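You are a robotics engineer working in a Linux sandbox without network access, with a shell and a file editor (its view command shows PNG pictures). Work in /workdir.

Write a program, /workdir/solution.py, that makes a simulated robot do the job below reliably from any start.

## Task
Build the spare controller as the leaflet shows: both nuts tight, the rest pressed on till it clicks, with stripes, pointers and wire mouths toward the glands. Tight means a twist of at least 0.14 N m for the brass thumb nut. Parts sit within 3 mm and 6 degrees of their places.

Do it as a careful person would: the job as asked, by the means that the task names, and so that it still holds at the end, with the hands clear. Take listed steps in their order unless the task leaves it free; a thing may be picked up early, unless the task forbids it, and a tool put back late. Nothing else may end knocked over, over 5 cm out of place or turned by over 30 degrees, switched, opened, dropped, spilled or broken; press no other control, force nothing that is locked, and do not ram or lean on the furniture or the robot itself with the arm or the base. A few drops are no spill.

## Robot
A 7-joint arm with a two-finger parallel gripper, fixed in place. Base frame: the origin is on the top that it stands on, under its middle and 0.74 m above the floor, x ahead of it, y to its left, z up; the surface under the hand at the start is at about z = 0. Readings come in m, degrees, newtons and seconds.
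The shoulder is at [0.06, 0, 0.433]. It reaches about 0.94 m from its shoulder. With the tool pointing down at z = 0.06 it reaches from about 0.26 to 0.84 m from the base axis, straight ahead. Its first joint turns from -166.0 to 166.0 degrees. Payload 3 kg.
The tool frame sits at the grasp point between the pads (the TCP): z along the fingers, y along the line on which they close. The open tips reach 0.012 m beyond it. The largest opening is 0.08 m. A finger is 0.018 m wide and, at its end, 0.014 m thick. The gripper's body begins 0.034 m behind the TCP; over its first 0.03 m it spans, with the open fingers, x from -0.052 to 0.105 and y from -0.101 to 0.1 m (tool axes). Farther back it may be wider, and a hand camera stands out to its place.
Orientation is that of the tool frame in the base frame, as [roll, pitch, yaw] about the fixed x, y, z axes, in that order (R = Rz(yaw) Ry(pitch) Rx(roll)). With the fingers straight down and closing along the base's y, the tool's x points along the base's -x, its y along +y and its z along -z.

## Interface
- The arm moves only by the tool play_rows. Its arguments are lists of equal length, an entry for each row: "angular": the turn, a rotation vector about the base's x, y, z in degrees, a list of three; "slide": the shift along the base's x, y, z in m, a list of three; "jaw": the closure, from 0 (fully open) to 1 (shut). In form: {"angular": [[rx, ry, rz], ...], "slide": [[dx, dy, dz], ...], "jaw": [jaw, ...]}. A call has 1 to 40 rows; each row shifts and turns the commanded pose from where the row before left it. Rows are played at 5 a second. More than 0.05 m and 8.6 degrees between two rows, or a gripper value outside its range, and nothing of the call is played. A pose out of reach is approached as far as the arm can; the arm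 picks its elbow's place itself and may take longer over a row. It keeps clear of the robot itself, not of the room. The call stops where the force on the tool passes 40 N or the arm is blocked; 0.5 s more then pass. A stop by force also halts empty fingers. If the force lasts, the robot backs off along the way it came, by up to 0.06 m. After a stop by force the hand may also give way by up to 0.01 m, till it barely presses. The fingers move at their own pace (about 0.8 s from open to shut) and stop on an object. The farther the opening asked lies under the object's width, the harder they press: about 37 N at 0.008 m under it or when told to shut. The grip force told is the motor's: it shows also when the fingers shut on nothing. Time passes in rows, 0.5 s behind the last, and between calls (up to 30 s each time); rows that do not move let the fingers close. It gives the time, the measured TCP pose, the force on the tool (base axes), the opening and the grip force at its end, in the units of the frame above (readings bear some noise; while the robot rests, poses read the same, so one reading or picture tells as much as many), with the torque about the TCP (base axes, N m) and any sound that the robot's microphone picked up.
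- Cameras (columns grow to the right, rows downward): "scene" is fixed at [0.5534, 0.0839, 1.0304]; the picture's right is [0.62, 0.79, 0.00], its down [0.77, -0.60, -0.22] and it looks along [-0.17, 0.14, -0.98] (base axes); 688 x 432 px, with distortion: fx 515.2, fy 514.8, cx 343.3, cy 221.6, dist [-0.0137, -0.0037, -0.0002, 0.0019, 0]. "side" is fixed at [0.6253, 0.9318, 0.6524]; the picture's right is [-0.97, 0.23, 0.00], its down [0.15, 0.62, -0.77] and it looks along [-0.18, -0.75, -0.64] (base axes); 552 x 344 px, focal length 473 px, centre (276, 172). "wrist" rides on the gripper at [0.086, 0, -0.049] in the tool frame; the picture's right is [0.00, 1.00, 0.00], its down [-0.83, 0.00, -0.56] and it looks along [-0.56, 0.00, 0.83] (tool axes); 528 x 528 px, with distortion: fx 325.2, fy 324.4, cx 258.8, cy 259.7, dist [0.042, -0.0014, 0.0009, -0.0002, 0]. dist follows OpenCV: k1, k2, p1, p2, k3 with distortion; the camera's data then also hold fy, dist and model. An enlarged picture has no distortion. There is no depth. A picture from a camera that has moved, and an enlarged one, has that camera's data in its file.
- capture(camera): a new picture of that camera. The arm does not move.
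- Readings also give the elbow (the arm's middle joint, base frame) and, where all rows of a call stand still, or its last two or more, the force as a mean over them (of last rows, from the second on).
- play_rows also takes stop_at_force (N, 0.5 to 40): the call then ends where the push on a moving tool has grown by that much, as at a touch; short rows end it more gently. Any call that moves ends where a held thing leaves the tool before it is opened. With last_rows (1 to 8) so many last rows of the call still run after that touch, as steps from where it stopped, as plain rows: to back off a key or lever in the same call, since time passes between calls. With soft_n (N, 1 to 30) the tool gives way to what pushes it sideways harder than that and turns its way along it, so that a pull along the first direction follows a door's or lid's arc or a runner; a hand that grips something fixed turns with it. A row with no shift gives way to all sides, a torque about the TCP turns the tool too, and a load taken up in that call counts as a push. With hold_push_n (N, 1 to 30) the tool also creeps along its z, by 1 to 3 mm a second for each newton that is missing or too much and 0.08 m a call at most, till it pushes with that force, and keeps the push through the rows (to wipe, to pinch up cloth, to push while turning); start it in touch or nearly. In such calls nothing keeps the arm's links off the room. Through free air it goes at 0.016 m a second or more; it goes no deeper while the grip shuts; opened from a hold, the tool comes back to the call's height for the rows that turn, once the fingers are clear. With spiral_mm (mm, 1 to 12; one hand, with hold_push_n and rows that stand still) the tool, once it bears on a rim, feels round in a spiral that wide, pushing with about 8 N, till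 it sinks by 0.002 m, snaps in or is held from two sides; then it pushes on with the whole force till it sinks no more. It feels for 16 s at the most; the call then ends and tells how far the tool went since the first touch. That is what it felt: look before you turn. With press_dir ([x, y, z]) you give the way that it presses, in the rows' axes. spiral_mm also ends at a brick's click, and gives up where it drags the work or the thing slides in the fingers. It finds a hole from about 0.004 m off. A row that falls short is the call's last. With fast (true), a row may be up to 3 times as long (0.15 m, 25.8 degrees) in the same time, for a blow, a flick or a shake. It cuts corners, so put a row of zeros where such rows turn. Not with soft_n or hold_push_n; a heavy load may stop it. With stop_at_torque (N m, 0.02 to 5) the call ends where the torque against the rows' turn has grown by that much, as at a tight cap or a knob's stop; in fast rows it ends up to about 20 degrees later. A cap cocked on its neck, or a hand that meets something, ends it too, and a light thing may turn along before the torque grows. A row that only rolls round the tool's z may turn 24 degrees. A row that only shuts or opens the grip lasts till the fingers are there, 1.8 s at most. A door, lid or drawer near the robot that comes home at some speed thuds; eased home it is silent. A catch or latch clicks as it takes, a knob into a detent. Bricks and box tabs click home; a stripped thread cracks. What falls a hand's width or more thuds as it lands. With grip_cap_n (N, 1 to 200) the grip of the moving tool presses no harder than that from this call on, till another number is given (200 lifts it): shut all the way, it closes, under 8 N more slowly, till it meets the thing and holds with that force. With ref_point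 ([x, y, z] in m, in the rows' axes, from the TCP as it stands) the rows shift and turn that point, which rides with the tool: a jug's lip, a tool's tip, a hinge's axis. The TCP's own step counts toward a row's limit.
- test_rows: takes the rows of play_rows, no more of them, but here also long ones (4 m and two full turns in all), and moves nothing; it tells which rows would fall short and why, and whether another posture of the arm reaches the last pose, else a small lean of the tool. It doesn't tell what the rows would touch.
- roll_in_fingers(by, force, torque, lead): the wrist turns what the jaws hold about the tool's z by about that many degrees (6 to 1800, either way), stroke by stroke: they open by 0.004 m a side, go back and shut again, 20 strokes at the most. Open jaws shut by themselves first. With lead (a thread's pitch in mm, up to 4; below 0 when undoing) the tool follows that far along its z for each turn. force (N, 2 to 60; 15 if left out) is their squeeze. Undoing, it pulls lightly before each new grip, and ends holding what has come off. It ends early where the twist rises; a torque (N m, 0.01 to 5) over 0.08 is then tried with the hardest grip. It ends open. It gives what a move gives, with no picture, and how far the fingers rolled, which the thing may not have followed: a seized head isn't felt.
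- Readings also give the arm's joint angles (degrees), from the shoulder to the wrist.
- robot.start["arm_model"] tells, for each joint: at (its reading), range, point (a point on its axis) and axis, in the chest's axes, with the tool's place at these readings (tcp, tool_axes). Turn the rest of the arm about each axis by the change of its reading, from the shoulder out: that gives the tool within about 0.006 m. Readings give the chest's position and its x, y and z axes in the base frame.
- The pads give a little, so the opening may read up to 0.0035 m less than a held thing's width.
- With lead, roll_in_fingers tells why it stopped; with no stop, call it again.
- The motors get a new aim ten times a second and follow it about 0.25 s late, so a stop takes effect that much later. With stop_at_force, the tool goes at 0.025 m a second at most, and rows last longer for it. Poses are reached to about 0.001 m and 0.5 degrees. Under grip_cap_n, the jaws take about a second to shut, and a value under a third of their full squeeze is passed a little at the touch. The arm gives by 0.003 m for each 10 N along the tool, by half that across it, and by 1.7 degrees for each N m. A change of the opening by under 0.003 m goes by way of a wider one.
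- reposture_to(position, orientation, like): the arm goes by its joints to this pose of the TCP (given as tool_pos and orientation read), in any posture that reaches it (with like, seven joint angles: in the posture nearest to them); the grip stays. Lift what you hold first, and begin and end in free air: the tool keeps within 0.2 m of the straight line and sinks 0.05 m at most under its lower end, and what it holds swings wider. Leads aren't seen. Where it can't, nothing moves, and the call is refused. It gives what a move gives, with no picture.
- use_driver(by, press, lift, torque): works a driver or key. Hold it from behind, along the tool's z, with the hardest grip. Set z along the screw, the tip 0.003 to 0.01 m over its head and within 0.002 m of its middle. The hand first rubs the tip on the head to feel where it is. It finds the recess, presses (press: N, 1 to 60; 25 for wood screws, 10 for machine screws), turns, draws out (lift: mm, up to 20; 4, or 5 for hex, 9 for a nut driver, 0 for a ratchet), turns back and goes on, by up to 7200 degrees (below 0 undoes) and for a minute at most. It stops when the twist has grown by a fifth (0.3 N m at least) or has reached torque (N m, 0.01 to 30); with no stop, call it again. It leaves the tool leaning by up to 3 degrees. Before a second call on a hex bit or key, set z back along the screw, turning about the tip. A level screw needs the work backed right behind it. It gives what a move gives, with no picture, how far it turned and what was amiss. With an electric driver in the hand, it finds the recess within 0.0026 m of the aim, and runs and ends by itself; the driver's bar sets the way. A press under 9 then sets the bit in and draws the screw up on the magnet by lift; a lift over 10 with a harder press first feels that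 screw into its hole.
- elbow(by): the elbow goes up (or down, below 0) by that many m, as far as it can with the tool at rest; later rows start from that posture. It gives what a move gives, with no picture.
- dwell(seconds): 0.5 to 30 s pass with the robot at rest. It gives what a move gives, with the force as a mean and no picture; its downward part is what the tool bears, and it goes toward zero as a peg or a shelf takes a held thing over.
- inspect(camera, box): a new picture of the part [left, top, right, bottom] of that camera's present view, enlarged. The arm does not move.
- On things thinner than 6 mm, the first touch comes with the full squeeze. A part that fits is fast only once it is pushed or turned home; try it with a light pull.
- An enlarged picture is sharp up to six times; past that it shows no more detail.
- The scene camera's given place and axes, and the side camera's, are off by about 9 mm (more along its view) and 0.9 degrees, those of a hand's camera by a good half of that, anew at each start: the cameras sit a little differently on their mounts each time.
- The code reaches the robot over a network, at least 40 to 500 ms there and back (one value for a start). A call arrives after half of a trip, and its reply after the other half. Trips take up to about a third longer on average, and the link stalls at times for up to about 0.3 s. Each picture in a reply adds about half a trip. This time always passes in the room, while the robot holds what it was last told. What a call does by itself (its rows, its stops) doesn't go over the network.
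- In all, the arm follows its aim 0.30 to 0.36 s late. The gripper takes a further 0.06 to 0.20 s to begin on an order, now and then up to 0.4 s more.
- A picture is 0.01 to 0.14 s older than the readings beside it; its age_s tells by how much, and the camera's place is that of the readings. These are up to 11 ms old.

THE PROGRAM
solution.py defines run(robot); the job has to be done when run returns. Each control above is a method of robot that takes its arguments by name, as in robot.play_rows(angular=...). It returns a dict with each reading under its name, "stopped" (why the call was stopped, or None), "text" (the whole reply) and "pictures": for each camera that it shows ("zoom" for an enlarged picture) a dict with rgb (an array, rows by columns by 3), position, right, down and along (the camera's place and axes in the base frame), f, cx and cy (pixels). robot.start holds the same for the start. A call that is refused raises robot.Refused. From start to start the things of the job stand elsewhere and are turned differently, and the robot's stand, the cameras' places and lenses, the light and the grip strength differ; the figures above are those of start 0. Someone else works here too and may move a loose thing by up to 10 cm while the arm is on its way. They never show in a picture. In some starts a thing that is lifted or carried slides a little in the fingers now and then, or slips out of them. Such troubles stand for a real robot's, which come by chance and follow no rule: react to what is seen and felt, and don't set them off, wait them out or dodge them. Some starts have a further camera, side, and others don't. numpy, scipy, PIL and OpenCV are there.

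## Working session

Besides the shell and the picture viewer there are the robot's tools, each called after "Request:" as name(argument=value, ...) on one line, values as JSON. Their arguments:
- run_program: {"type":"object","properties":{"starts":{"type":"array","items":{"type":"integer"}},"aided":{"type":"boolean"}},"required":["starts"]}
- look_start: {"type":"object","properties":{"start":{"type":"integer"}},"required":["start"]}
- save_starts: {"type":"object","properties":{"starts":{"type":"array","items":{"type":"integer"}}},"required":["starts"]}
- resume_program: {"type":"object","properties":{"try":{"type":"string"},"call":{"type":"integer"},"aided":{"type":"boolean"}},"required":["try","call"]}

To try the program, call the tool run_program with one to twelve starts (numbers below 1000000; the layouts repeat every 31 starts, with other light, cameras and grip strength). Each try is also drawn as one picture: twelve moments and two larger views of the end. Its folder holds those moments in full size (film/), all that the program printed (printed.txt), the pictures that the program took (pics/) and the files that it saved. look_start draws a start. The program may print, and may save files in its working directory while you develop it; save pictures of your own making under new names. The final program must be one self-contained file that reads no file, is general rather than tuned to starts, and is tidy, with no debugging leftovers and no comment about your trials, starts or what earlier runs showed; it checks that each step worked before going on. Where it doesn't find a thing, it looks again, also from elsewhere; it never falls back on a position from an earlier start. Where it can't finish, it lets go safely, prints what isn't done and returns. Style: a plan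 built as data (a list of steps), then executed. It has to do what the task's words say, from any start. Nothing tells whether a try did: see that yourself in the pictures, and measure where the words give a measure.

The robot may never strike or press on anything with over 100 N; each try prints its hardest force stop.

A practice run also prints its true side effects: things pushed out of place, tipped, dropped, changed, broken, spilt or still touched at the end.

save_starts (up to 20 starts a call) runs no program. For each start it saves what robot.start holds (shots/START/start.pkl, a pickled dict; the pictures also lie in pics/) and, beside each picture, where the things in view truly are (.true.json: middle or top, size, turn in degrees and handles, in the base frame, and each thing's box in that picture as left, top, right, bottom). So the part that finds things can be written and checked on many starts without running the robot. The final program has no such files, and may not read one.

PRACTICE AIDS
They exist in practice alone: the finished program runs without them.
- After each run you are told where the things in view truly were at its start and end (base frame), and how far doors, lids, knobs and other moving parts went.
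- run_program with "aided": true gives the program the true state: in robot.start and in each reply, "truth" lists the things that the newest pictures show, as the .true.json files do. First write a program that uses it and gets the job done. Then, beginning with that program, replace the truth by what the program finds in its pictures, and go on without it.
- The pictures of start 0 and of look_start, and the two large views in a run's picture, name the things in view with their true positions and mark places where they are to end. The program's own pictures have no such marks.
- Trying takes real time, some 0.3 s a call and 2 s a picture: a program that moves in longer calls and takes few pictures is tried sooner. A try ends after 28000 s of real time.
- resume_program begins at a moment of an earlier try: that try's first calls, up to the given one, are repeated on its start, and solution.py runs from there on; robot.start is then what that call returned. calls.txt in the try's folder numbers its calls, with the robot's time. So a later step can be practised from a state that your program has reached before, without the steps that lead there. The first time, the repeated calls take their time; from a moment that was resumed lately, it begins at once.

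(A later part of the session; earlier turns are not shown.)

```bash
cd /workdir; cat src/07*
```

```text
# ---------------------------------------------------------------- colours and the search for poses

# How each paint looks beside the table's wood, in logarithms of (red / green, green / blue, lightness):
# the two ends of its range, its spread in hue and in lightness, and its share of a picture.
PAINTS = {
    "wood": ((0.025, 0.045, 0.1), (-0.03, -0.06, -0.3), 0.022, 0.2, 0.6),
    "paper": ((-0.03, -0.04, 0.1), (-0.06, -0.08, 0.1), 0.02, 0.3, 0.06),
    "pale": ((-0.14, -0.12, 0.2), (-0.125, -0.125, -0.2), 0.02, 0.2, 0.12),
    "grey": ((-0.09, -0.18, 0.1), (-0.085, -0.16, -0.15), 0.02, 0.2, 0.04),
    "black": ((-0.09, -0.15, -0.9), (-0.08, -0.15, -0.45), 0.03, 0.15, 0.01),
    "white": ((-0.085, -0.14, 0.4), (-0.085, -0.14, 0.8), 0.03, 0.2, 0.005),
    "steel": ((-0.09, -0.14, 0.4), (-0.02, -0.04, -0.05), 0.04, 0.25, 0.005),
    "blue": ((-0.45, -0.42, -0.55), (-0.19, -0.26, -0.25), 0.04, 0.4, 0.03),
    "green": ((-0.62, 0.19, 0.0), (-0.28, 0.0, 0.0), 0.04, 0.45, 0.005),
    "yellow": ((0.02, 1.0, 0.2), (-0.03, 0.4, 0.2), 0.05, 0.45, 0.003),
    "brass": ((0.14, 0.5, 0.0), (0.1, 0.22, 0.0), 0.04, 0.45, 0.003),
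    "orange": ((0.43, 0.53, 0.0), (0.27, 0.1, 0.0), 0.04, 0.45, 0.003),
}
CHANNEL = {paint: channel for channel, paint in enumerate([*PAINTS, "not wood", "any", "shown"])}
TONE_LOW, TONE_STEP, TONE_COUNTS = np.array([-0.9, -0.7, -1.6]), np.array([0.01, 0.0125, 0.1]), (160, 180, 30)
ODDS = 50  # log odds are kept as whole numbers, that many to the unit


def tones(rgb):
    red, green, blue = np.moveaxis(np.log(rgb + np.float32(4)), -1, 0)
    return np.stack([red - green, green - blue, (red + green + blue) / 3], -1)


def wood_hue(views):
    """The commonest warm hue in these views."""
    hues = np.concatenate([tones(view.blurred(2))[view.usable > 0][::7, :2] for view in views])
    warm = hues[hues.sum(1) > np.percentile(hues.sum(1), 55)]
    hue = np.median(warm, 0)
    for _ in range(5):
        hue = hues[np.linalg.norm(hues - hue, axis=1) < 0.05].mean(0)
    return hue


@functools.cache
def odds_table():
    """For each step of tone, the log odds of each channel."""
    table = np.zeros((*TONE_COUNTS, len(CHANNEL)), np.int8)
    for sheet, red in zip(table, range(TONE_COUNTS[0])):
        tone, densities = np.dstack([np.full(TONE_COUNTS[1:], red), *np.indices(TONE_COUNTS[1:])]) * TONE_STEP + TONE_LOW, []
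        for one, other, hue_spread, light_spread, _ in PAINTS.values():
            spread = np.array([hue_spread, hue_spread, light_spread])
            off, span = (tone - one) / spread, np.subtract(other, one) / spread
            off -= np.clip(off @ span / (span @ span), 0, 1)[..., None] * span
            volume = 15.7 * spread.prod() * (1 + np.linalg.norm(span) / 2.5)
            densities.append((1 + (off ** 2).sum(2) / 12) ** -7.5 / volume)
        overall = np.dstack(densities) @ [paint[-1] for paint in PAINTS.values()] + 0.02
        odds = np.minimum(np.log(np.dstack(densities) / overall[..., None] + 0.1), 2.3)
        sheet[:] = np.round(ODDS * np.dstack([odds, np.minimum(-0.7 - odds[..., 0], 1.2), 0 * overall, overall > 0]))
    return table


def judge_paints(view, wood, scale):
    """Give each pixel the log odds of each paint; scale is the pixels for each mm of what is looked at."""
    image = view.blurred(0.7)
    tone = tones(image)
    on_board = (tone[..., 0] < wood[0] - 0.17) & (tone[..., 1] < wood[1] - 0.21)  # which is darker than the wood
    coarse = cv2.resize(40 * (tone[..., 2] + np.float32(0.6) * on_board), None, fx=0.25 / scale, fy=0.25 / scale, interpolation=cv2.INTER_AREA)
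    around = cv2.medianBlur(np.pad(coarse.astype(np.uint8), 8, "reflect"), 17)[8:-8, 8:-8].astype(np.float32)
    tone[..., 2] -= cv2.resize(around, tuple(view.size)) / 40
    steps = np.clip((tone - np.r_[wood, 0] - TONE_LOW) / TONE_STEP + 0.5, 0, np.subtract(TONE_COUNTS, 1)).astype(int)
    odds = odds_table()[steps[..., 0], steps[..., 1], steps[..., 2]]
    glare = (image > 247).any(2)
    odds[glare, :len(PAINTS)] = np.maximum(odds[glare, :len(PAINTS)], 0)
    odds[glare, CHANNEL["black"]], odds[glare, CHANNEL["not wood"]] = -ODDS, 0
    odds[view.usable == 0] = 0
    view.paint_odds, view.range = odds, view.focus / scale


def paint_scores(skin, poses, views, others=()):
    """How well the views' colours bear out a shape at each pose, for each of its samples.

    What the others (placed shapes) hide from a view doesn't count."""
    poses = np.asarray(poses)
    scores = np.zeros((len(poses), len(skin.points)), np.float32)
    points = np.float32(np.c_[skin.points, np.ones(len(skin.points))].T)
    for view in views:
        eyes = np.einsum("nji,nj->ni", poses[:, :3, :3], view.eye - poses[:, :3, 3])
        facing = np.maximum(0, np.float32(unit(eyes - skin.points.mean(0))) @ skin.normals.T)
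        for (shape, place), n in itertools.product(others, range(len(poses))):
            back, front = inverse(place), np.flatnonzero(facing[n])
            lifted = apply(back @ poses[n], skin.points[front] + 0.2 * skin.normals[front])
            facing[n, front] *= ~shape.hides(lifted, apply(back, view.eye))
        cameras = np.float32(view.lens @ (inverse(view.pose) @ poses)[:, :3]).transpose(1, 0, 2)
        across, down, depth = (cameras.reshape(-1, 4) @ points).reshape(3, len(poses), -1)
        near = 1 / np.maximum(depth, 1)
        columns, rows = (np.clip(one * near + 0.5, 0, int(most) - 1).astype(np.int32) for one, most in zip((across, down), view.size))
        odds = view.paint_odds.take((rows * int(view.size[0]) + columns) * len(CHANNEL) + skin.channels)
        scores += facing * np.minimum(np.float32(view.range) * near, 1.3) ** 2 * odds
    return scores * (skin.area / ODDS / max(1, len(views)))


@functools.cache
def painted_skin(shape, count):
    """About that many samples on a shape's faces, each with its paint's channel."""
    area = len(shape.skin(3.0).points) * 9.0 / count
    skin = shape.skin(float(np.sqrt(area)))
    return SimpleNamespace(points=skin.points.astype(np.float32), normals=skin.normals.astype(np.float32),
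                           channels=np.int32([CHANNEL[paint] for paint in skin.paints]), area=area)


def likeness(shape, pose, views, others=()):
    """For each paint of a placed shape, its mean log odds over what the views show of it."""
    skin, others = painted_skin(shape, 3000), [(shape, pose), *others]
    plain = SimpleNamespace(**{**vars(skin), "channels": np.full_like(skin.channels, CHANNEL["shown"])})
    scores, shown = (np.bincount(skin.channels, paint_scores(one, [pose], views, others)[0], len(CHANNEL)) for one in (skin, plain))
    return dict(zip(CHANNEL, scores / (shown + 10)))


def jiggled(poses, middle, twists):
    """Each pose shifted, and turned about the shape's middle, by its twist."""
    moved = poses.copy()
    moved[:, :3, :3] = Rotation.from_rotvec(twists[:, 3:], degrees=True).as_matrix() @ poses[:, :3, :3]
    moved[:, :3, 3] += twists[:, :3] + (poses[:, :3, :3] - moved[:, :3, :3]) @ middle
    return moved


def climb(shape, poses, views, spread, keep, count=400, rounds=10, tries=12):
    """Move the best of these poses to where the colours bear them out most; best first."""
    skin, chance = painted_skin(shape, count), np.random.default_rng(0)
    scores = paint_scores(skin, poses, views).sum(1)
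    for kept, size in zip(np.geomspace(*keep, rounds).round().astype(int), np.geomspace(1, 0.2, rounds)):
        best = np.argsort(-scores)[:kept]
        poses, scores = poses[best], scores[best]
        twists = chance.normal(size=(len(poses), tries, 6)) * spread * size
        twists[:, 0] = 0
        moved = jiggled(poses.repeat(tries, 0), shape.middle, twists.reshape(-1, 6))
        results = paint_scores(skin, moved, views).sum(1).reshape(-1, tries)
        poses, scores = moved[results.argmax(1) + tries * np.arange(len(poses))], results.max(1)
    best = np.argsort(-scores)
    return poses[best], scores[best]


def peaks(views, paint, middle, reach, levels, width, least):
    """Places within reach of the middle where the views agree on a patch of that paint; best first."""
    step = width / 4
    corner, cells = np.asarray(middle[:2]) - reach, int(2 * reach / step) + 1
    sums = np.zeros((len(levels), cells, cells, 2), np.float32)
    for view in views:
        box = (2 * round(0.35 * width * view.focus / view.range) + 1,) * 2
        odds = cv2.blur(cv2.blur(np.maximum(view.paint_odds[..., CHANNEL[paint]] / np.float32(ODDS), -1), box), box)
        image = np.dstack([odds * view.usable, view.usable]).astype(np.float32)
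        for total, level in zip(sums, levels):
            grid = view.lens @ view.pose[:3, :3].T @ np.c_[X * step, Y * step, np.r_[corner, level] - view.eye]
            total += cv2.warpPerspective(image, grid, (cells, cells), flags=cv2.INTER_LINEAR | cv2.WARP_INVERSE_MAP)
    strengths = (sums[..., 0] - 0.5) / (sums[..., 1] + 0.5)
    strength = cv2.GaussianBlur(strengths.max(0), (0, 0), 0.7)
    rows, columns = np.nonzero((strength == cv2.dilate(strength, np.ones((7, 7)))) & (strength > least))
    found = [(strength[r, c], np.r_[corner + (c * step, r * step), levels[strengths[:, r, c].argmax()]])
             for r, c in zip(rows, columns)]
    return sorted(found, key=lambda peak: -peak[0])


@functools.cache
def with_surround(kind):
    """A flat thing's shape on a patch of bare table."""
    shape = kind.shape
    patches = [oblong(*shape.middle[:2], *(shape.high - shape.low)[:2] + wider) for wider in (24, 0)]
    return Shape(shape.solids + [mark(patches[0], 0.1, "wood"), mark(patches[1], 0.12, "any")])


LEVEL = np.array([1, 1, 0, 0, 0, 1])  # the ways in which a thing can move on the table


def find_flat(kind, views, places):
    """The best pose, flat on the table near one of these places, and its edges' support."""
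    shape, middle, guesses, fits = with_surround(kind), kind.centre * (1, 1, 0), [], []
    for place in places:
        showing = sorted((view for view in views if view.shows(place)), key=lambda view: -view.scale(place))[:6]
        poses = np.array([flat(*place[:2], yaw) @ shift(-middle) for yaw in range(0, 360, 15)])
        poses, scores = climb(shape, poses, showing, 14 * LEVEL, (12, 1), 700)
        guesses.append((scores[0], poses[0], showing))
    for _, guess, showing in sorted(guesses, key=lambda guess: -guess[0]):
        if len(fits) < 4 and all(gap(guess, pose)[0] > 30 for pose, _ in fits):
            ways = []
            for pose in (guess, guess @ shift(middle) @ turn(Z * 180) @ shift(-middle)):
                pose = climb(shape, pose[None], showing, 5 * LEVEL, (1, 1), 2500, 8, 20)[0][0]
                pose, support = fit_edges(kind.shape, pose, showing, (5, 3, 2, 1.5), 5 * LEVEL + 1e-3)
                paints = likeness(kind.shape, pose, showing)
                ways.append((sum(paints.values()) + 10 * support.mean(), pose, support.mean() * (paints[kind.paint] > 0)))
            fits.append(max(ways, key=lambda way: way[0])[1:])
    return max(fits, key=lambda fit: fit[1], default=(None, 0.0))


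def find_loose(kind, views, places):
    """As find_flat, but the board may also lie aslant on other things."""
    fits = [find_flat(kind, views, places)]
    for place in places[:2] if kind is BOARD and fits[0][1] < 0.3 else ():
        showing = sorted((view for view in views if view.shows(place)), key=lambda view: -view.scale(place))[:4]
        poses = np.array([flat(*place[:2], yaw, z) for yaw in range(0, 360, 15) for z in (8, 24)])
        poses = climb(kind.shape, poses, showing, np.array([12, 12, 5, 5, 5, 10]), (36, 4), 900, 18)[0]
        for pose in distinct(kind, poses, 2):
            for way in (pose, pose @ turn(Z * 180)):
                way = climb(kind.shape, way[None], showing, np.full(6, 2.5), (1, 1), 3000, 10, 20)[0][0]
                way, support = fit_edges(kind.shape, way, showing, (6, 4, 3, 2, 1.5), (5, 5, 5, 5, 5, 5))
                fits.append((way, 0.85 * support.mean() * (likeness(kind.shape, way, showing)[kind.paint] > 0)))
    return max(fits, key=lambda fit: fit[1])


def find_leaflet(views, case):
    """The pose of the leaflet that stands behind the case."""
    around = [mark(oblong(0, 20, 480, 100), 0.1, "wood"), mark(oblong(0, 40, 422, 80), 0.12, "any")]
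    poses = np.array([case @ flat(x, y, yaw) for x in range(-100, 161, 40) for y in range(110, 221, 15) for yaw in (-8, 0, 8)])
    pose = climb(Shape(LEAFLET.shape.solids + around), poses, views, np.array([8, 8, 0, 0, 0, 2]), (12, 2), 2500)[0][0]
    fits = [fit_edges(LEAFLET.shape, pose @ shift(x, 0, 0), views, (10, 6, 3), 10 * LEVEL + 1e-3) for x in (-28, -14, 0, 14, 28)]
    return max(fits, key=lambda fit: fit[1].mean())[0]


def calibrate(pose, views, nominal):
    """The case's pose and the camera's mount that make these views of the case agree."""
    corners, spread = CASE_BLOCK.corners, np.array([5, 5, 5, 0, 0, 1])
    seen = [apply(climb(CASE_BLOCK, pose[None], [view], spread, (1, 1), 5000, 16, 24)[0][0], corners) for view in views]
    wanted = [(view.project(points), view.shows(points) / view.scale(pose[:3, 3])) for view, points in zip(views, seen)]

    def misses(twists):
        for view in views:
            view.pose = view.tool @ nudged(nominal, twists[6:])
        points = apply(nudged(pose, twists[:6] * LEVEL), corners)
        errors = [(view.project(points) - pixels) * weights[:, None] for view, (pixels, weights) in zip(views, wanted)]
        return np.r_[np.ravel(errors), twists / np.r_[[20] * 6, 2, 2, 2, 0.2, 0.2, 0.2]]

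    twists = least_squares(misses, np.zeros(12), loss="soft_l1").x
    misses(twists)
    pose, mount = nudged(pose, twists[:6] * LEVEL), nudged(nominal, twists[6:])
    return fit_mount(CASE.shape, pose, views, mount, nominal, (2.2, 1.8, 1.4, 1, 0.7), 10 * LEVEL + 1e-3)


CUBE_TURNS = np.array([turn(rotvec) for rotvec in Rotation.create_group("O").as_rotvec(degrees=True)])
ROUND_TURNS = np.array([turn(X * flip) @ turn(Z * spin) for flip in (0, 180) for spin in range(0, 360, 5)])
FACE_TURNS = np.array([turn(Z * yaw) @ cube for yaw in range(0, 90, 15) for cube in CUBE_TURNS])
ANY_TURNS = np.array([turn(rotvec) for rotvec in Rotation.random(500, 0).as_rotvec(degrees=True)])


def unlikeness(kind, a, b):
    """The least angle between two poses of a part, allowing for its symmetry."""
    if not kind.alike:
        return angle(a[:3, 2], b[:3, 2])
    return min(gap(a @ turn(Z * spin), b)[1] for spin in range(0, 360, kind.alike))


def distinct(kind, poses, count, apart=25):
    chosen = []
    for pose in poses:
        if len(chosen) < count and all(unlikeness(kind, pose, other) > apart for other in chosen):
            chosen.append(pose)
    return chosen


def guess_part(kind, views, place, ground):
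    """Poses near a place that the colours bear out, resting on the ground or any way up, and the best score."""
    shape, spread = kind.shape, np.array([2.5, 2.5, 2.5, 14, 14, 14])
    resting = shift(place) @ FACE_TURNS @ shift(-kind.centre)
    resting[:, 2, 3] += ground - carried(resting, shape.corners)[..., 2].min(1)
    resting, scores = climb(shape, resting, views, spread * LEVEL, (70, 12), 300, 9, 8)
    free = np.r_[resting, shift(place) @ ANY_TURNS @ shift(-kind.centre)]
    free, more = climb(shape, free, views, spread, (80, 6), 300, 14, 10)
    return distinct(kind, resting, 3), distinct(kind, free, 2), max(scores[0], more[0])


def settled(kind, pose):
    """The pose set exactly on a face or flank if it nearly lies so, and the ways it may then still move."""
    up = pose[2, :3]
    rests = [Z, -Z, unit(up * (1, 1, 0))] if kind.is_round else [*np.eye(3), *-np.eye(3)]
    rest = max(rests, key=lambda rest: rest @ up)
    if angle(rest, up) > 7:
        return None, None
    by = unit(np.cross(pose[:3, :3] @ rest, Z)) * angle(rest, up)
    rolls = kind.is_round and rest[2] == 0
    return jiggled(pose[None], kind.centre, np.r_[0, 0, 0, by][None])[0], (1, 1, 1, 10 if rolls else 1e-3, 1e-3, 10)


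def judge_part(kind, views, pose, others, ground):
    """A part's pose refined on its edges, with how well it fits."""
    shape = kind.shape
    fits = [(*fit_edges(shape, pose, views, (2, 1.3, 0.9), (2, 2, 2, 10, 10, 10), others=others), 1.0)]
    rest, spread = settled(kind, fits[0][0])
    if rest is not None and abs(apply(rest, shape.corners)[:, 2].min() - ground) < 2.5:
        axes = turn(Z * heading(rest[:3, 2]))[:3, :3]
        fits.append((*fit_edges(shape, rest, views, (1.3, 0.9), spread, axes, others), 1.3))
    pose, support, trust = max(fits, key=lambda fit: fit[1].mean() * fit[2])
    trust *= 0.6 if apply(pose, shape.corners)[:, 2].min() < ground - 3 else 1
    colour = paint_scores(painted_skin(shape, 5000), [pose], views, [(shape, pose), *others]).sum()
    worth = colour * np.sqrt(max(0.0, (support - 0.12).sum()) * shape.spacing / len(views) * trust)
    return SimpleNamespace(kind=kind, pose=pose, support=support.mean(), colour=colour, worth=worth)


def find_part(kinds, views, place, others, ground):
    """The best fits of parts of these kinds near a place; best first."""
    guesses, fits = {kind: guess_part(kind, views, place, ground) for kind in kinds}, []
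    for kind, (resting, free, score) in guesses.items():
        if score > max(0, 0.8 * max(guess[2] for guess in guesses.values())):
            first = [judge_part(kind, views, pose, others, ground) for pose in distinct(kind, resting + free, 5, 8)]
            best = max(first, key=lambda fit: fit.worth).pose
            turned = best @ shift(kind.centre) @ (ROUND_TURNS if kind.is_round else CUBE_TURNS) @ shift(-kind.centre)
            jitter = np.array([0.3, 0.3, 0.3, 1, 1, 1]) * (1 if kind.is_round else 3)
            turned = climb(kind.shape, turned, views, jitter, (24, 12), 2500, 3, 6)[0]
            fits += first + [judge_part(kind, views, pose, others, ground)
                             for pose in distinct(kind, [best, *turned], 4, 12)[1:]]
    for best in sorted(fits, key=lambda fit: -fit.worth)[:1]:
        longer = [(kind, (kind.size[0] - best.kind.size[0]) / 2) for kind in kinds if kind.size[1:] == best.kind.size[1:]]
        fits += [judge_part(kind, views, best.pose @ shift(side * by, 0, 0), others, ground)
                 for kind, by in longer if by for side in (-1, 1)]
    return sorted(fits, key=lambda fit: -fit.worth)


def find_stripe(pose, view):
    """A capacitor's pose spun to where a view shows the stripe on its top, if it shows it plainly."""
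    spins = np.arange(0, 360, 2)
    rings = np.array([ring(Z * 33.9, diameter, len(spins)) for diameter in (19.4, 20.2, 21)])
    light = np.log(sample(view.blurred(0.7), view.project(apply(pose, rings))).mean(2).min(0) + 4)
    light = np.clip(light - np.median(light), 0, 0.4)
    window = (np.abs(spins - 180) < 26) - 0.5 * (np.abs(spins - 180) < 52)
    contrasts = np.array([np.roll(window, k - len(spins) // 2) @ light for k in range(len(spins))]) / 13
    best = (contrasts - 0.015 * np.sin(np.radians(spins))).argmax()
    return pose @ turn(Z * (spins[best] + 90)) if contrasts[best] > 0.06 else pose


def fit_seated(kind, seat, views, others):
    """A thing's pose in or just over a seat, spun as its marks show, and whether it is plainly seen there."""
    def refined(pose, reaches):
        pose, support = fit_edges(kind.shape, pose, views, reaches, (2, 2, 3, 3, 3, 5), others=others)
        return pose, support.mean()

    pose = max((refined(seat @ shift(0, 0, z), (3, 2)) for z in (0, 4.5)), key=lambda fit: fit[1])[0]
    spins = np.array([pose @ turn(Z * spin) for spin in range(0, kind.alike or 1, 10 if kind.is_round else 180)])
    scores = paint_scores(painted_skin(kind.shape, 5000), spins, views, others).sum(1)
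    fits = [refined(spins[best], (2, 1.3, 0.9)) for best in sorted({0, scores.argmax()})]
    pose, support = fits[-1] if fits[-1][1] > 1.02 * fits[0][1] else fits[0]
    return pose, support > 0.23 and likeness(kind.shape, pose, views, others)[kind.paint] > 0.3


def fit_hold(kind, guesses, view, fingers):
    """A held thing's pose in the tool's frame, found from these guesses, and its edges' support."""
    shape, fits = kind.shape, []
    moved = climb(shape, guesses.repeat(4, 0), [view], np.array([4, 0, 4, 0, 8, 0]), (24, 6), 2500)[0]
    for guess in [*distinct(kind, moved, 3, 10), *guesses]:
        axes = np.c_[np.cross(Y, guess[:3, 2]), Y, guess[:3, 2]]
        spread = (3, 0.2, 3, 0.3, 6, 2 if kind.is_round and kind.alike else 0.3)
        fits.append(fit_edges(shape, guess, [view], (2.5, 1.6, 1.0, 0.6), spread, axes, fingers))
    pose, support = max(fits, key=lambda fit: (fit[1] - 0.15).sum())
    return pose, support.mean()
```

```bash
cd /workdir; cat src/08*
```

```text
# ---------------------------------------------------------------- what is where

class Thing:
    def __init__(self, kind, pose):
        self.kind, self.pose, self.seat = kind, pose, None

    @property
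    def loose(self):
        return self.seat is None and (self.kind in PARTS or self.kind in FLAT_THINGS)

    @property
    def centre(self):
        return apply(self.pose, self.kind.centre)

    @property
    def placed(self):
        return self.kind.shape, self.pose

    def distance(self, points, most=1e3):
        return self.kind.shape.distance(apply(inverse(self.pose), points), most)


class Bench:
    """What wide views tell of the table: where it is, where it is bare, and how high unknown things may be."""

    STEP = 5

    def __init__(self, views, things):
        rows, columns = np.indices(np.array(Terrain.CELLS) // self.STEP)
        self.places = np.dstack([columns + 0.5, rows + 0.5, 0 * rows]) * self.STEP + np.r_[Terrain.CORNER, 0]
        verdicts = [self.verdict(view, things) for view in views]
        wooden, unknown = self.votes(views, verdicts, self.places)
        self.bare = (wooden >= 2) & (wooden > 2 * unknown)
        standing = self.opened(unknown > wooden, 3)
        self.top = cv2.blur(np.float32(wooden > unknown) - 1.5 * np.float32(standing), (51, 51)) > 0.02
        heights = 140 * np.float32(self.opened(standing, 6))  # shiny things mirror the wood and seem too low
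        for level in range(10, 281, 10):
            heights[standing] = np.maximum(heights[standing], level)
            wooden, unknown = self.votes(views, verdicts, self.places[standing] + Z * level)
            standing[standing] = unknown > wooden
        self.heights = cv2.resize(np.int16(heights), Terrain.CELLS[::-1], interpolation=cv2.INTER_NEAREST)

    @staticmethod
    def opened(mask, size):
        return cv2.morphologyEx(np.uint8(mask), cv2.MORPH_OPEN, np.ones((size, size), np.uint8)) > 0

    @staticmethod
    def verdict(view, things):
        """For each pixel: 1 where it shows wood, -1 where it shows something unknown, else 0."""
        wooden = cv2.medianBlur(np.uint8(view.paint_odds[..., CHANNEL["wood"]] > -0.7 * ODDS), 5) > 0
        known = np.any([view.covered(thing.kind.shape.solids, thing.pose, 3) for thing in things], 0)
        return np.where(known, 0, np.where(wooden, 1, -1)) * view.usable

    @staticmethod
    def votes(views, verdicts, points):
        said = np.array([view.read(verdict, points) for view, verdict in zip(views, verdicts)])
        return (said > 0).sum(0), (said < 0).sum(0)

    def holds(self, point):
        column, row = ((point[:2] - Terrain.CORNER) // self.STEP).astype(int)
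        return self.top[np.clip(row, 0, len(self.top) - 1), np.clip(column, 0, self.top.shape[1] - 1)]

    def forget(self, point, radius):
        """What stands at that point has become known."""
        cv2.circle(self.heights, (point[:2] - Terrain.CORNER).astype(int).tolist(), int(radius), 0, -1)


class Scene:
    """The things on the table, as the hand's camera finds them."""

    LOOKS = np.array([pointing_down(side, tilt) for side in range(0, 360, 30) for tilt in (-20, 0, 20)]).repeat(4, 0)
    SIGHTS = np.tile([(0, -0.45), (0, 0.05), (0.45, -0.3), (-0.45, -0.3)], (36, 1))  # past the fingers
    LEVELS = np.arange(4, 50, 3)

    def __init__(self, arm):
        self.arm, self.mount, self.chance = arm, arm.mount, np.random.default_rng(0)
        self.things, self.futile = [Thing(PLATE, np.eye(4))], []
        self.wood = self.bench = self.case = None

    def of(self, *kinds):
        return [thing for thing in self.things if thing.kind in kinds]

    def loose(self, *kinds):
        return [thing for thing in self.of(*kinds) if thing.loose]

    def add(self, kind, pose):
        thing = Thing(kind, pose)
        self.things.append(thing)
        return thing

    def lose(self, thing, why="isn't where it was expected"):
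        """Give up what is known of a thing, so that it is sought anew."""
        self.things.remove(thing)
        raise Trouble(f"the {thing.kind.name} {why}", thing.centre)

    def around(self, point, reach=70, but=None):
        """The placed shapes that may hide something near a point."""
        return [thing.placed for thing in self.things if thing is not but and thing.distance([point], reach)[0] < reach]

    def terrain(self, *without, ground=0):
        return Terrain([(thing.kind.bulk, thing.pose) for thing in self.things if thing not in without], ground)

    def airspace(self, floor):
        """The terrain with the unknown things in it, and nowhere lower than the floor."""
        return self.terrain(ground=np.maximum(self.bench.heights, floor) if self.bench else 275)

    def go(self, goal, floor=45, slack=6):
        """Lift the hand clear of what is under it and take it to the goal."""
        arm = self.arm
        buried = self.terrain(ground=floor).depth(apply(arm.pose, arm.points()), 10)
        if buried > 2:
            arm.rise(min(buried + 3, 140), step=20)
        arm.travel(goal, self.airspace(floor), slack)

    def picture(self, target=None, field=None, past_hand=True):
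        """A view from where the hand is: all that it shows, or that many mm around the target."""
        arm, lens = self.arm, self.arm.lens
        if field is None:
            reply = arm.robot.capture(camera="wrist")
        else:
            seen, size = apply(inverse(arm.pose @ self.mount), target), np.array(lens["rgb"].shape[1::-1])
            half = min(lens["f"] * field / 2 / seen[2], size.min() / 2 - 1)
            middle = np.clip((lens["cx"], lens["cy"]) + lens["f"] * seen[:2] / seen[2], half, size - 1 - half)
            reply = arm.robot.inspect(camera="wrist", box=np.r_[middle - half, middle + half].astype(int).tolist())
        picture = next(iter(reply["pictures"].values()))
        view = View(picture, camera_pose(picture) @ inverse(arm.mount), self.mount)
        for shape, pose in arm.in_view() if past_hand else ():
            view.usable[view.covered(shape.solids, view.tool @ pose, view.focus / 25)] = 0
        if target is not None:
            judge_paints(view, self.wood, view.scale(target))
        return view

    def looks(self, target, distance, field=None, slant=35, spin=0):
        """Views of a place from one side after another; with spin, the hand is also turned between them."""
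        arm, tools = self.arm, self.LOOKS.copy()
        room = max(0.78 - field / 2 / distance, 0) if field else 0.2
        sights = unit(np.c_[np.clip(self.SIGHTS, -room, room), np.ones(len(tools))])
        rays = np.einsum("nij,nj->ni", (tools @ self.mount)[:, :3, :3], sights)
        tools[:, :3, 3] = target - rays * distance - tools[:, :3, :3] @ self.mount[:3, 3]
        joints, costs = arm.kinematics.solve(tools)
        costs += self.airspace(130).sunk(tools, arm.points(), 10)
        near = [part for part in self.of(*PARTS) if np.linalg.norm(part.centre - target) < 12]
        line = target - rays[:, None] * np.arange(8, distance, 3)[:, None]
        costs += np.minimum(self.terrain(*near).depth(line, 0), 15) / 3
        costs += np.abs(np.degrees(np.arccos(-rays[:, 2])) - slant) / 10 + 0.5 * self.chance.random(len(tools))
        while costs.min() < 40:
            best = (costs + np.minimum(np.abs(joints - arm.joints).max(1) / 30, 6)).argmin()
            apart = np.degrees(np.arccos(np.clip(rays @ rays[best], -1, 1)))
            costs += np.maximum(0, 1.65 * slant - apart) / 6 + spin * np.maximum(0, tools[:, :3, 0] @ tools[best, :3, 0])
            costs[best] = np.inf
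            with contextlib.suppress(Unreachable):
                self.go(tools[best], 130, 25)
                yield self.picture(target, field)

    def look(self, count, *arguments, **options):
        return list(itertools.islice(self.looks(*arguments, **options), count))

    def survey(self):
        """Wide views from high up, all round the arm's reach."""
        views, along = [], unit(np.array([110 + 60 * self.chance.random(), 0, -480]))
        bearings = np.linspace(-87.5, 87.5, 8) + self.chance.uniform(-6, 6)
        for bearing in bearings[::1 if heading(self.arm.pose[:3, 3]) < 0 else -1]:
            right, camera = unit(np.cross(-Y * np.sign(bearing), along)), shift(400, 0, 480)
            camera[:3, :3] = np.c_[right, np.cross(along, right), along]
            with contextlib.suppress(Unreachable):
                self.go(turn(Z * bearing) @ camera @ inverse(self.mount), slack=25)
                views.append(self.picture())
        self.wood = wood_hue(views) if self.wood is None else self.wood
        for view in views:
            judge_paints(view, self.wood, view.focus / 480)
        return views

    def survey_site(self):
        """Wide views of the table around the case."""
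        targets = apply(self.case.pose, [(x, -60, 0) for x in (-300, -60, 180, 420)])
        targets = sorted(targets, key=lambda target: np.linalg.norm(target - self.arm.pose[:3, 3]))
        return [view for target in targets for view in self.look(2, target, 450, slant=20)]

    @staticmethod
    def claim(views, things):
        """Keep what known things cover from being taken for something new."""
        for view, thing in itertools.product(views, things):
            solids, grown = thing.kind.shape.solids, view.focus / view.range
            if thing.kind in (LEAFLET, PLATE):
                view.paint_odds[view.covered(solids, thing.pose, 3 * grown)] = 0
            for paint in ("black", "green", "yellow", "brass", "orange", "grey"):
                own = [solid for solid in solids if solid.paint == paint or (solid.paint, paint) == ("any", "black")]
                if own:
                    odds = view.paint_odds[..., CHANNEL[paint]]
                    np.minimum(odds, -ODDS // 5, out=odds, where=view.covered(own, thing.pose, grown))

    def find_case(self):
        """Find the case and the leaflet, learn from the case how the camera sits on the hand, and return the views."""
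        self.things, self.bench, self.case = self.of(PLATE), None, None
        wide = self.survey()
        places = [place for _, place in peaks(wide, "pale", (300, 0), 700, [10], 80, 0.5)]
        pose, support = find_flat(CASE, wide, places[:12])
        if support > 0.05:
            self.case, leaflet = self.add(CASE, pose), self.add(LEAFLET, find_leaflet(wide, pose))
            wide += self.survey_site()
            self.bench = Bench(wide, self.things)
            close = self.look(4, self.case.centre, 300, 300, spin=3)
            showing = [view for view in wide if view.shows(pose[:3, 3])]
            pose, mount, support = calibrate(pose, close + showing[:4], self.arm.mount)
            if support > 0.12 and likeness(CASE.shape, pose, close)["black"] > 0:
                self.case.pose, self.mount = pose, mount
                for view in wide + close:
                    view.pose = view.tool @ mount
                leaflet.pose = find_leaflet(wide + close, pose)
                return wide + close
        self.case = None
        raise Trouble("the case wasn't found")

    def find_lying(self, kind, views, middle, reach):
        """Add a flat thing that these views show on the table, if they do."""
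        found = peaks(views, kind.paint, middle, reach, [4], FLAT_THINGS[kind], -0.3)
        pose, support = find_loose(kind, views, [place for _, place in found if self.bench.holds(place)][:8])
        if support > 0.16 and all(gap(pose, thing.pose)[0] > 40 for thing in self.of(*FLAT_THINGS)):
            self.claim(views, [self.add(kind, pose)])

    def study(self, place, paint):
        """Look closely at a place and add the loose part of that paint that lies there, if there is one."""
        views, found = [], []
        for view, least in zip(itertools.islice(self.looks(place, 250, 130), 3), (-0.05, 0.15, 0.3)):
            views.append(view)
            self.claim([view], self.things)
            found = peaks(views, paint, place, 36, self.LEVELS, 12, least)
            if not found:
                break
        if len(views) < 2 or not found:
            return None
        place = max(found, key=lambda peak: peak[0] - np.linalg.norm(peak[1][:2] - place[:2]) / 30)[1]
        ground = self.terrain(*self.of(PLATE)).under(ring(place, 18), 0).min()
        others = self.around(place)
        fits = find_part([kind for kind in PARTS if kind.paint == paint], views, place, others, ground * (ground > 1))
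        if not fits or fits[0].support < 0.2 or likeness(fits[0].kind.shape, fits[0].pose, views, others)[paint] < 0.5:
            return None
        part = Thing(fits[0].kind, fits[0].pose)
        if any(np.median(thing.distance(ring(part.centre, 11))) < 2 for thing in self.things if thing not in self.loose(*PARTS)):
            return None
        twins = [thing for thing in self.loose(*PARTS) if np.linalg.norm(thing.centre - part.centre) < 8]
        self.things = [thing for thing in self.things if thing not in twins] + [part]
        self.bench.forget(part.centre, part.kind.shape.radius + 12)
        return part

    def restudy(self, thing):
        """Look closely at a loose thing and correct its pose."""
        if thing.kind in PARTS:
            self.things.remove(thing)
            if not self.study(thing.centre, thing.kind.paint):
                raise Trouble(f"the {thing.kind.name} isn't where it was put", thing.centre)
        else:
            pose, support = find_loose(thing.kind, self.look(3, thing.centre, 270, 250), [thing.centre])
            if support < 0.16:
                self.lose(thing)
            thing.pose = pose

    def lacking(self):
        """The kinds of which fewer are known than there are."""
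        known = [thing.kind for thing in self.things] + [self.arm.load and self.arm.load.kind]
        return [kind for kind in (*FLAT_THINGS, *PARTS) if known.count(kind) < PARTS.get(kind, 1)]

    def pursue(self, kind, views, middle, reach):
        """Study the likeliest places in these views until all parts of a kind are known."""
        def visits(place, earlier):
            return sum(paint == kind.paint and np.linalg.norm(place[:2] - other[:2]) < 20 for paint, other in earlier)

        def doubt(strength, place):
            return max(0, np.linalg.norm(place - self.case.centre) - 350) / 200 + 0.5 * visits(place, self.futile) - strength

        misses = []
        while kind in self.lacking() and len(misses) < 4:
            found = sorted(peaks(views, kind.paint, middle, reach, self.LEVELS[::3], 12, 0.1), key=lambda peak: doubt(*peak))
            places = [place for _, place in found
                      if self.bench.holds(place) and 150 < np.hypot(*place[:2]) < 960 and not visits(place, misses)]
            if not places:
                break
            known, part = len(self.things), self.study(places[0], kind.paint)
            self.claim(views, [part] if part else [])
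            if len(self.things) == known:
                misses.append((kind.paint, places[0]))
        self.futile += misses

    def renew(self, views, middle, reach):
        """Forget the loose things that these wide views show to be gone, and seek what is lacking round the middle."""
        for thing in self.loose(*PARTS, *FLAT_THINGS):
            showing, others = [view for view in views if view.shows(thing.centre)], self.around(thing.centre, but=thing)
            if len(showing) > 1 and likeness(thing.kind.shape, thing.pose, showing, others)[thing.kind.paint] < 0:
                self.things.remove(thing)
        self.claim(views, self.things)
        for kind in self.lacking():
            if kind in FLAT_THINGS:
                self.find_lying(kind, views, middle, reach)
        for kind in self.lacking():
            if kind in PARTS:
                self.pursue(kind, views, middle, reach)

    def search_round(self, place):
        """Seek a single lacking part right at a place; unless that is all, look at everything round it."""
        lacking, place = self.lacking(), place * (1, 1, 0) + 15 * Z
        if not (len(lacking) == 1 and lacking[0] in PARTS and self.study(place, lacking[0].paint)) or self.lacking():
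            self.renew(self.look(3, place, 380, slant=25), place, 260)

    def search_table(self):
        self.renew(self.survey() + self.survey_site(), self.case.centre, 750)

    def take_stock(self):
        """Find the case, the board, the holders and the parts."""
        views = self.find_case()
        self.renew(views, self.case.centre, 750)
        if self.lacking():
            self.search_table()
        self.bench = Bench(views, self.things)

    def confirm(self, thing):
        """Check a thing's pose on a view from where the hand is, unless it is hidden there, and follow it a little."""
        shape, others = thing.kind.shape, self.around(thing.centre, but=thing)
        view = self.picture(thing.centre, 2 * shape.radius + 25)
        pose, support = fit_edges(shape, thing.pose, [view], (2.5, 1.5, 1), np.array([1, 1, 1e-3, 1e-3, 1e-3, 2]), others=others)
        if len(support) * shape.spacing > 50:
            if support.mean() < 0.15 or likeness(shape, pose, [view], others)[thing.kind.paint] < 0.2:
                self.lose(thing)
            thing.pose = pose

    def measure_hold(self):
        """The load's pose in the fingers, as a view of it shows, and its edges' support."""
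        hold = self.arm.load
        kind, shape, fingers = hold.kind, hold.kind.shape, self.arm.in_view()[:2]
        view = self.picture(apply(self.arm.pose @ hold.pose, shape.middle), 2 * shape.radius + 20, past_hand=False)
        view.pose = self.mount
        fits = [fit_hold(kind, hold.pose[None], view, fingers)]
        if fits[0][1] < 0.3 and kind in PARTS:
            turned = hold.swivelled(hold.lean - np.arange(-15, 106, 15)).pose
            guesses = np.concatenate([shift(x, 0, z) @ turned for x, z in ((0, 0), (3, 2), (-2, -3))])
            fits.append(fit_hold(kind, guesses, view, fingers))
        pose, support = max(fits, key=lambda fit: fit[1])
        return find_stripe(pose, view) if kind is CAPACITOR else pose, support
```

```bash
cd /workdir; cat src/09*
```

```text
# ---------------------------------------------------------------- holds and the choice of grasps

HOVER = 60  # how far above its goal the hand begins to come down
PAD = np.float32([(x, 0, z) for x in np.linspace(-9, 9, 13) for z in np.linspace(-5.3, TIP, 13)])
PAD_DEPTHS = np.min([9 - np.abs(PAD[:, 0]), TIP - PAD[:, 2], PAD[:, 2] + 5.3], 0)


def above(tool, by=HOVER):
    return shift(0, 0, by) @ tool


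def slants(cosines):
    return np.degrees(np.arccos(np.clip(cosines, -1, 1)))


class Hold:
    """How a thing sits in the fingers: its pose in the tool's frame, or a batch of such poses.

    lean is its turn about the closing line from upright, with its foot away from the camera;
    bite is how far the pads reach over it, and pivot the middle of where they touch.
    A hold that is given its width is a rough one: it will only do for setting the thing down."""

    def __init__(self, kind, pose, width=None):
        self.kind, self.pose, self.rough = kind, pose, width is not None
        middle, size = kind.handle
        self.width = width if self.rough else np.where(np.abs(pose[..., 1, 0]) > 0.7, size[0], size[1])[()]
        self.lean = np.degrees(np.arctan2(pose[..., 0, 2], -pose[..., 2, 2]))
        pad = carried(shift(-middle) @ inverse(pose), PAD)
        touching = (np.abs(pad) <= ((1.5, 1.5, size[2] / 2) if kind.is_round else size / 2)).all(-1)
        shares = touching / np.maximum(touching.sum(-1, keepdims=True, dtype=np.float32), 1)
        self.bite, self.pivot = (touching * PAD_DEPTHS).max(-1), shares @ PAD
        spread = np.sqrt(np.maximum(0, shares @ (PAD ** 2).sum(1) - (self.pivot ** 2).sum(-1)))
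        aside = np.linalg.norm((shares[..., None] * pad[..., :2]).sum(-2), axis=-1)
        self.weakness = 0.4 * np.maximum(0, 7 - self.bite) + 0.4 * np.maximum(0, 4.5 - spread) + aside / 3

    def swivelled(self, by):
        """The hold once the thing has turned by that much about the pivot."""
        turns = np.broadcast_to(np.eye(4), (*np.shape(by), 4, 4)).copy()
        turns[..., :3, :3] = Rotation.from_rotvec(np.multiply.outer(by, Y), degrees=True).as_matrix()
        turns[..., :3, 3] = self.pivot - (turns[..., :3, :3] @ self.pivot[..., None])[..., 0]
        return Hold(self.kind, turns @ self.pose)


def sunk(terrain, tools, openings, margin):
    """How far the hand, that far open, is too low at each pose to keep that margin from everything."""
    depths = terrain.sunk(tools, PALM_POINTS, 7)
    for side in (-1, 1):
        fingers = tools.copy()
        fingers[:, :3, 3] += side * tools[:, :3, 1] * np.reshape(openings, (-1, 1)) / 2
        depths = np.maximum(depths, terrain.sunk(fingers, FINGER_POINTS * (1, side, 1), margin))
    return depths


def ways_round(kind, seats):
    """All poses in which a thing of that kind can take these seats."""
    return np.array([seat @ turn(Z * spin) for seat in seats for spin in range(0, 360, kind.alike or 90)]).reshape(-1, 4, 4)


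class Planner:
    """Chooses grasps and what follows them by costs; an infinite cost means that it can't be done."""

    GAPS = ((6, 2, 0), (4, 1, 1), (2.3, 0, 3))  # from each pad to the thing, the margin from others, the cost
    ROUGH_GAPS = ((11, 1, 0.5), (6, 1, 0), (2.5, 0, 2))
    REACHES = np.array([shift(aside, 0, down) @ turn(Y * tilt) @ shift(0, 0, -3.5) for tilt in (-30, -15, 0, 15, 30, 45)
                        for aside in range(-15, 16, 3) for down in range(-18, 7, 3)])
    ROUGH_REACHES = np.array([turn(Z * side) @ shift(aside, 0, 0) @ pointing_down(0, tilt) for side in range(0, 360, 10)
                              for tilt in (-30, -15, 0, 15, 30, 42) for aside in (-8, -4, 0, 4, 8)])
    WALL_SPOTS = np.array([flat(*spot) for spot in (
        (72, -WALL, -90), (-73, -WALL, -90), *((x, WALL, 90) for x in (-70, -35, 0, 35, 70)),
        *((96 * side, y, 90 - 90 * side) for side in (-1, 1) for y in (-40, 0, 40)))])
    TILTS = np.arange(-30, 46, 3)
    SWIVEL, HOLDER, TABLE, ROUGH = 2, 5, 12, 6  # the costs of these detours

    def __init__(self, scene):
        self.scene, self.failed = scene, []

    def strain(self, tools, costs):
        """The costs with the arm's strain at these poses and above them, and their nearness to unknown things and to failures."""
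        costs, possible = costs.copy(), np.flatnonzero(costs < np.inf)
        for failed in self.failed:
            alike = (tools[:, :3, :3] * failed[:3, :3]).sum((1, 2)) > 2.9
            costs += 5 * (alike & (np.linalg.norm(tools[:, :3, 3] - failed[:3, 3], axis=1) < 15))
        if len(possible):
            coarse = np.round(tools[possible, :3] * (30, 30, 30, 0.1)).reshape(-1, 12)
            _, first, group = np.unique(coarse, axis=0, return_index=True, return_inverse=True)
            some = tools[possible[first]]
            (low, one), (high, other) = map(self.scene.arm.kinematics.solve, (some, above(some)))
            strains = np.where(np.abs(low - high).max(1) < 60, one + other, np.inf) / 2
            strains += np.minimum(sunk(Terrain([], self.scene.bench.heights), some, 30, 2), 60) / 3
            costs[possible] += strains[group.ravel()]
        return costs

    def farness(self, tools):
        return np.array([np.dot(gap(tool, self.scene.arm.pose), (1 / 400, 1 / 200)) for tool in tools])

    def handiest(self, tools, costs):
        return tools[(self.strain(tools, costs) + self.farness(tools)).argmin()]

    def grasp_costs(self, tools, costs):
        return self.strain(tools, costs + slants(-tools[:, 2, 2]) / 20)

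    def grasps(self, thing):
        """Tool poses from which the pads can close squarely on a thing, with the gap beside each pad and the costs."""
        kind, middle, tools = thing.kind, apply(thing.pose, thing.kind.handle[0]), [np.zeros((0, 4, 4))]
        for azimuth in range(0, 360, 10 if kind.is_round else 90):
            closing = (thing.pose @ turn(Z * azimuth))[:3, 0]
            if abs(closing[2]) < 0.45:
                frame, ahead = shift(middle), unit(np.cross(Z, closing))
                frame[:3, :3] = np.c_[ahead, closing, np.cross(ahead, closing)]
                hold = Hold(kind, inverse(frame @ self.REACHES) @ thing.pose)
                tools.append(frame @ self.REACHES[(hold.bite > 2) & (hold.weakness < hold.weakness.min() + 2.5)])
        tools = np.concatenate(tools)
        terrain, found = self.scene.terrain(*[thing] * (kind in PARTS)), []
        widths = Hold(kind, inverse(tools) @ thing.pose).width
        closed, up = sunk(terrain, tools, widths + 2.5, 0), unit(Z - tools[:, :3, 1] * tools[:, 2, 1:2])
        left = closed < 20
        for spare, margin, cost in self.GAPS:
            raised = tools[left]
            lifts = np.maximum(closed[left], sunk(terrain, raised, widths[left] + 2 * spare, margin))
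            raised[:, :3, 3] += up[left] * (lifts / up[left, 2])[:, None]
            found.append((raised, np.full(len(raised), spare), np.full(len(raised), cost)))
            left[left] = lifts > closed[left] + 0.5
        tools, spares, costs = map(np.concatenate, zip(*found))
        hold = Hold(kind, inverse(tools) @ thing.pose)
        costs = self.grasp_costs(tools, np.where(hold.bite > 2, costs + hold.weakness, np.inf))
        order = np.argsort(costs)[:np.isfinite(costs).sum()]
        keep = order[np.sort(np.unique(np.round(tools[order, :3] * (20, 20, 20, 0.6)), axis=0, return_index=True)[1])[:1000]]
        return tools[keep], spares[keep], costs[keep]

    def rough_grasp(self, thing):
        """The best grasp from any side, for a part in a tight place; it may turn as the fingers close."""
        kind, skin = thing.kind, thing.kind.shape.skin(2.5).points
        body = np.r_[skin, kind.shape.edges.points[::3]]
        body = apply(thing.pose, body[body[:, 2] > -0.1])

        def spans(tools, depth):
            """From where to where the body lies between the pads, less that much of their tips."""
            across, along, down = carried(inverse(tools), body).transpose(2, 0, 1)
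            between = (np.abs(across) < 8.5) & (down < TIP - depth)
            return np.where(between, along, 99).min(1), np.where(between, along, -99).max(1)

        tools = shift(thing.centre) @ self.ROUGH_REACHES
        low, high = spans(tools, -99)
        tools[:, :3, 3] += tools[:, :3, 1] * ((low + high) / 2)[:, None]
        widths, terrain, found = high - low, self.scene.terrain(), []
        closed = sunk(self.scene.terrain(thing), tools, widths, 0)
        along = np.abs(tools[:, :3, 1] @ thing.pose[:3, :3])
        askew = slants(np.maximum(along[:, 2], np.hypot(*along[:, :2].T) if kind.is_round else along[:, :2].max(1)))
        for spare, margin, cost in self.ROUGH_GAPS:
            raised = tools.copy()
            raised[:, 2, 3] += np.maximum(closed, sunk(terrain, tools, widths + 2 * spare, margin))
            full = np.ptp(spans(raised, -99), axis=0) - 1.0
            bite = sum(-np.subtract(*spans(raised, depth)) > full for depth in range(1, 8))
            aside = np.abs(carried(inverse(raised), [thing.centre])[:, 0, 0])
            costs = np.where((bite >= 3) & (aside < 11), cost + 0.8 * (7 - bite) + aside / 3 + askew / 8, np.inf)
            found.append((raised, np.full(len(tools), spare), costs))
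        tools, spares, costs = map(np.concatenate, zip(*found))
        costs = self.grasp_costs(tools, costs)
        best = costs.argmin()
        hold = Hold(kind, inverse(tools[best]) @ thing.pose, widths[best % len(widths)])
        return SimpleNamespace(thing=thing, cost=costs[best] + self.ROUGH, hold=hold, spare=spares[best])

    def seatings(self, hold, seats, terrain):
        """The cost of bringing a held thing to each of these poses, for each hold of a batch."""
        tools = (seats @ inverse(hold.pose).reshape(-1, 1, 4, 4)).reshape(-1, 4, 4)
        lean, width, weakness = (np.repeat(one, len(seats)) for one in (hold.lean, hold.width, hold.weakness))
        costs, upright = np.full(len(tools), np.inf), (np.abs(lean) < 33) & (not hold.rough)
        lack = sunk(terrain, tools[upright], width[upright] + 4, 1)
        tight = np.minimum(sunk(terrain, tools[upright], width[upright] + 6, 3), 4) / 4
        costs[upright] = np.where(lack < 3.5, lack + tight, np.inf)
        return self.strain(tools, costs + np.abs(lean) / 10 + weakness).reshape(np.size(hold.lean), len(seats))

    def sockets(self, kind):
        """The poses in which a part can be parked in its holder."""
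        holder, places = HOLDERS.get(kind, (None, ()))
        sockets = [thing.pose @ shift(x, 0, 14) for thing in self.scene.of(holder) for x in places]
        free = [socket for socket in sockets
                if all(np.linalg.norm(part.centre - apply(socket, kind.centre)) > 24 for part in self.scene.of(*PARTS))]
        return np.array([socket @ turn(Z * spin) for socket in free for spin in (0, 180)]).reshape(-1, 4, 4)

    def restings(self, hold):
        """The cost of setting a held thing down on the table with the hand at each tilt."""
        x, y, z = np.moveaxis(np.array([pointing_down(0, tilt)[2] for tilt in self.TILTS]) @ hold.pose, -1, 0)[:3]
        flank = np.hypot(x, y) if hold.kind.is_round else np.maximum(np.abs(x), np.abs(y))
        faces = (np.inf, 0, 8) if hold.kind in HOLDERS else (0, 3, 8) if len(hold.kind.pins) else (0, 9, 18)  # up, flank, down
        return (slants(np.stack([z, flank, -z], -1)) / 5 + faces).min(-1) + np.abs(self.TILTS) / 30

    def choices(self, hold, seats, *without):
        """For each hold of a batch: the costs of each seat, each socket in a holder, the table and a swivel."""
        board, table = self.scene.terrain(*without, ground=POST + SOCKET), self.scene.terrain(*without)
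        detour, sockets = bool(len(seats)), self.sockets(hold.kind)

        def standings(one):
            return self.seatings(one, seats, board), self.seatings(one, sockets, table) + detour * self.HOLDER

        swivels, lean = np.full((np.size(hold.lean), 1), np.inf), np.ravel(hold.lean)
        leaning = (lean > 8) & (lean < 108)
        if detour and len(hold.kind.pins) and leaning.any() and not hold.rough:
            upright = Hold(hold.kind, hold.pose.reshape(-1, 4, 4)[leaning]).swivelled(lean[leaning])
            swivels[leaning, 0] = np.hstack(standings(upright)).min(1) + self.SWIVEL + np.maximum(0, lean[leaning] - 95) / 4
        return (*standings(hold), self.restings(hold).reshape(-1, len(self.TILTS)) + detour * self.TABLE, swivels)

    def grasp_for(self, thing, seats):
        """The best grasp for taking a thing to one of the seats, or just away."""
        tools, spares, costs = self.grasps(thing)
        grasp, detour = SimpleNamespace(thing=thing, cost=np.inf), bool(len(seats)) * self.TABLE
        if len(tools):
            poses = inverse(tools) @ thing.pose
            costs += np.hstack(self.choices(Hold(thing.kind, poses), seats, thing)).min(1)
            best = costs.argmin()
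            grasp = SimpleNamespace(thing=thing, cost=costs[best], hold=Hold(thing.kind, poses[best]), spare=spares[best])
        if thing.kind in PARTS and grasp.cost > self.ROUGH + detour:
            rough = self.rough_grasp(thing)
            rough.cost += detour
            grasp = min(grasp, rough, key=lambda one: one.cost)
        return grasp

    def swivel_path(self, hold):
        """Tool poses that turn a loosely held part upright with its pins against the case's wall, or None."""
        scene, turned, paths, costs = self.scene, np.linspace(0, hold.lean + 6, 19), [], []
        poses, terrain, others = hold.swivelled(turned).pose, scene.terrain(), scene.terrain(scene.case)
        for slant, cost in ((50, 0), (65, 1.5), (75, 4)):  # the part's lean against the room at the first touch
            tilts = np.clip(hold.lean - turned, 0, np.clip(hold.lean - slant, 0, 45))
            tools = np.array([pointing_down(0, tilt) for tilt in tilts])
            pins, depths = carried(tools @ poses, hold.kind.pins), 5 + np.maximum(0, hold.lean - turned - tilts) / 13
            tools[:, 0, 3], tools[:, 2, 3] = -1 - pins[..., 0].min(1), RIM - depths - pins[..., 2].max(1)
            steps = np.r_[0, :19, 18]
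            tools = tools[steps]
            tools[[0, -1], 0, 3] += 5
            for path in scene.case.pose @ self.WALL_SPOTS[:, None] @ tools:
                lacks = np.maximum(sunk(terrain, path, hold.width, 1), others.sunk(path @ poses[steps], hold.kind.shape.corners, 4))
                lifts = np.minimum(lacks, depths[steps] - 4.5)
                path[:, 2, 3] += lifts
                paths.append(path)
                costs.append(cost + lacks.max() if (lacks - lifts).max() < 2.5 else np.inf)
        stages = np.array(paths)[:, ::10].reshape(-1, 4, 4)
        costs = self.strain(stages, np.repeat(costs, 3)).reshape(-1, 3).mean(1)
        joints = scene.arm.kinematics.solve(stages)[0].reshape(-1, 3, 7)
        costs += np.where(np.ptp(joints, axis=1).max(1) < 90, np.abs(joints[:, 0] - scene.arm.joints).max(1) / 200, np.inf)
        return paths[costs.argmin()] if costs.min() < np.inf else None

    def next_move(self, hold, seats, swivels):
        """What is best done with a load that has been swivelled so often: the way's name and the tool's poses."""
        seating, parking, resting, swivelling = (costs.ravel() for costs in self.choices(hold, seats))
        least = min(costs.min(initial=np.inf) for costs in (seating, parking, resting))
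        path = self.swivel_path(hold) if swivelling[0] + 2.5 * swivels < least else None
        if path is not None:
            return "swivel", path
        for way, places, costs in (("seat", seats, seating), ("holder", self.sockets(hold.kind), parking)):
            if costs.min(initial=np.inf) == least:
                tools = places @ inverse(hold.pose)
                return way, tools[[(costs + self.farness(tools)).argmin()]]
        return "table", [self.scene.arm.pose]

    def resting_place(self, hold):
        """The tool's pose for setting a held thing down on a clear piece of the table."""
        scene, bench, costs = self.scene, self.scene.bench, self.restings(hold)
        terrain = scene.terrain()
        free = bench.bare & bench.top & (terrain.under(bench.places, 0) < 1)
        room = bench.STEP * cv2.distanceTransform(np.uint8(free), cv2.DIST_L2, 5) - hold.kind.shape.radius
        merits = np.minimum(room, 70) - np.abs(np.hypot(*bench.places[..., :2].transpose(2, 0, 1)) - 520) / 8
        merits -= np.linalg.norm(bench.places - scene.case.centre, axis=2) / 15 + 8 * scene.chance.random(room.shape)
        spots = bench.places.reshape(-1, 3)[np.argsort(20 * np.maximum(0, 10 - room) - merits, axis=None)[:200:25]]
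        tilts = np.argsort(costs)[:8]
        ways = np.array([pointing_down(side, self.TILTS[tilt]) for tilt in tilts for side in range(0, 360, 30)])
        points = carried(ways @ hold.pose, hold.kind.shape.corners)
        ways[:, :3, 3] = -np.c_[points[..., :2].mean(1), points[..., 2].min(1)]
        tools = np.concatenate([shift(spot) @ ways for spot in spots])
        lack = sunk(terrain, tools, hold.width + 10, 2)
        tools[:, 2, 3] += lack
        return self.handiest(tools, lack + np.tile(costs[tilts].repeat(12), len(spots)))
```

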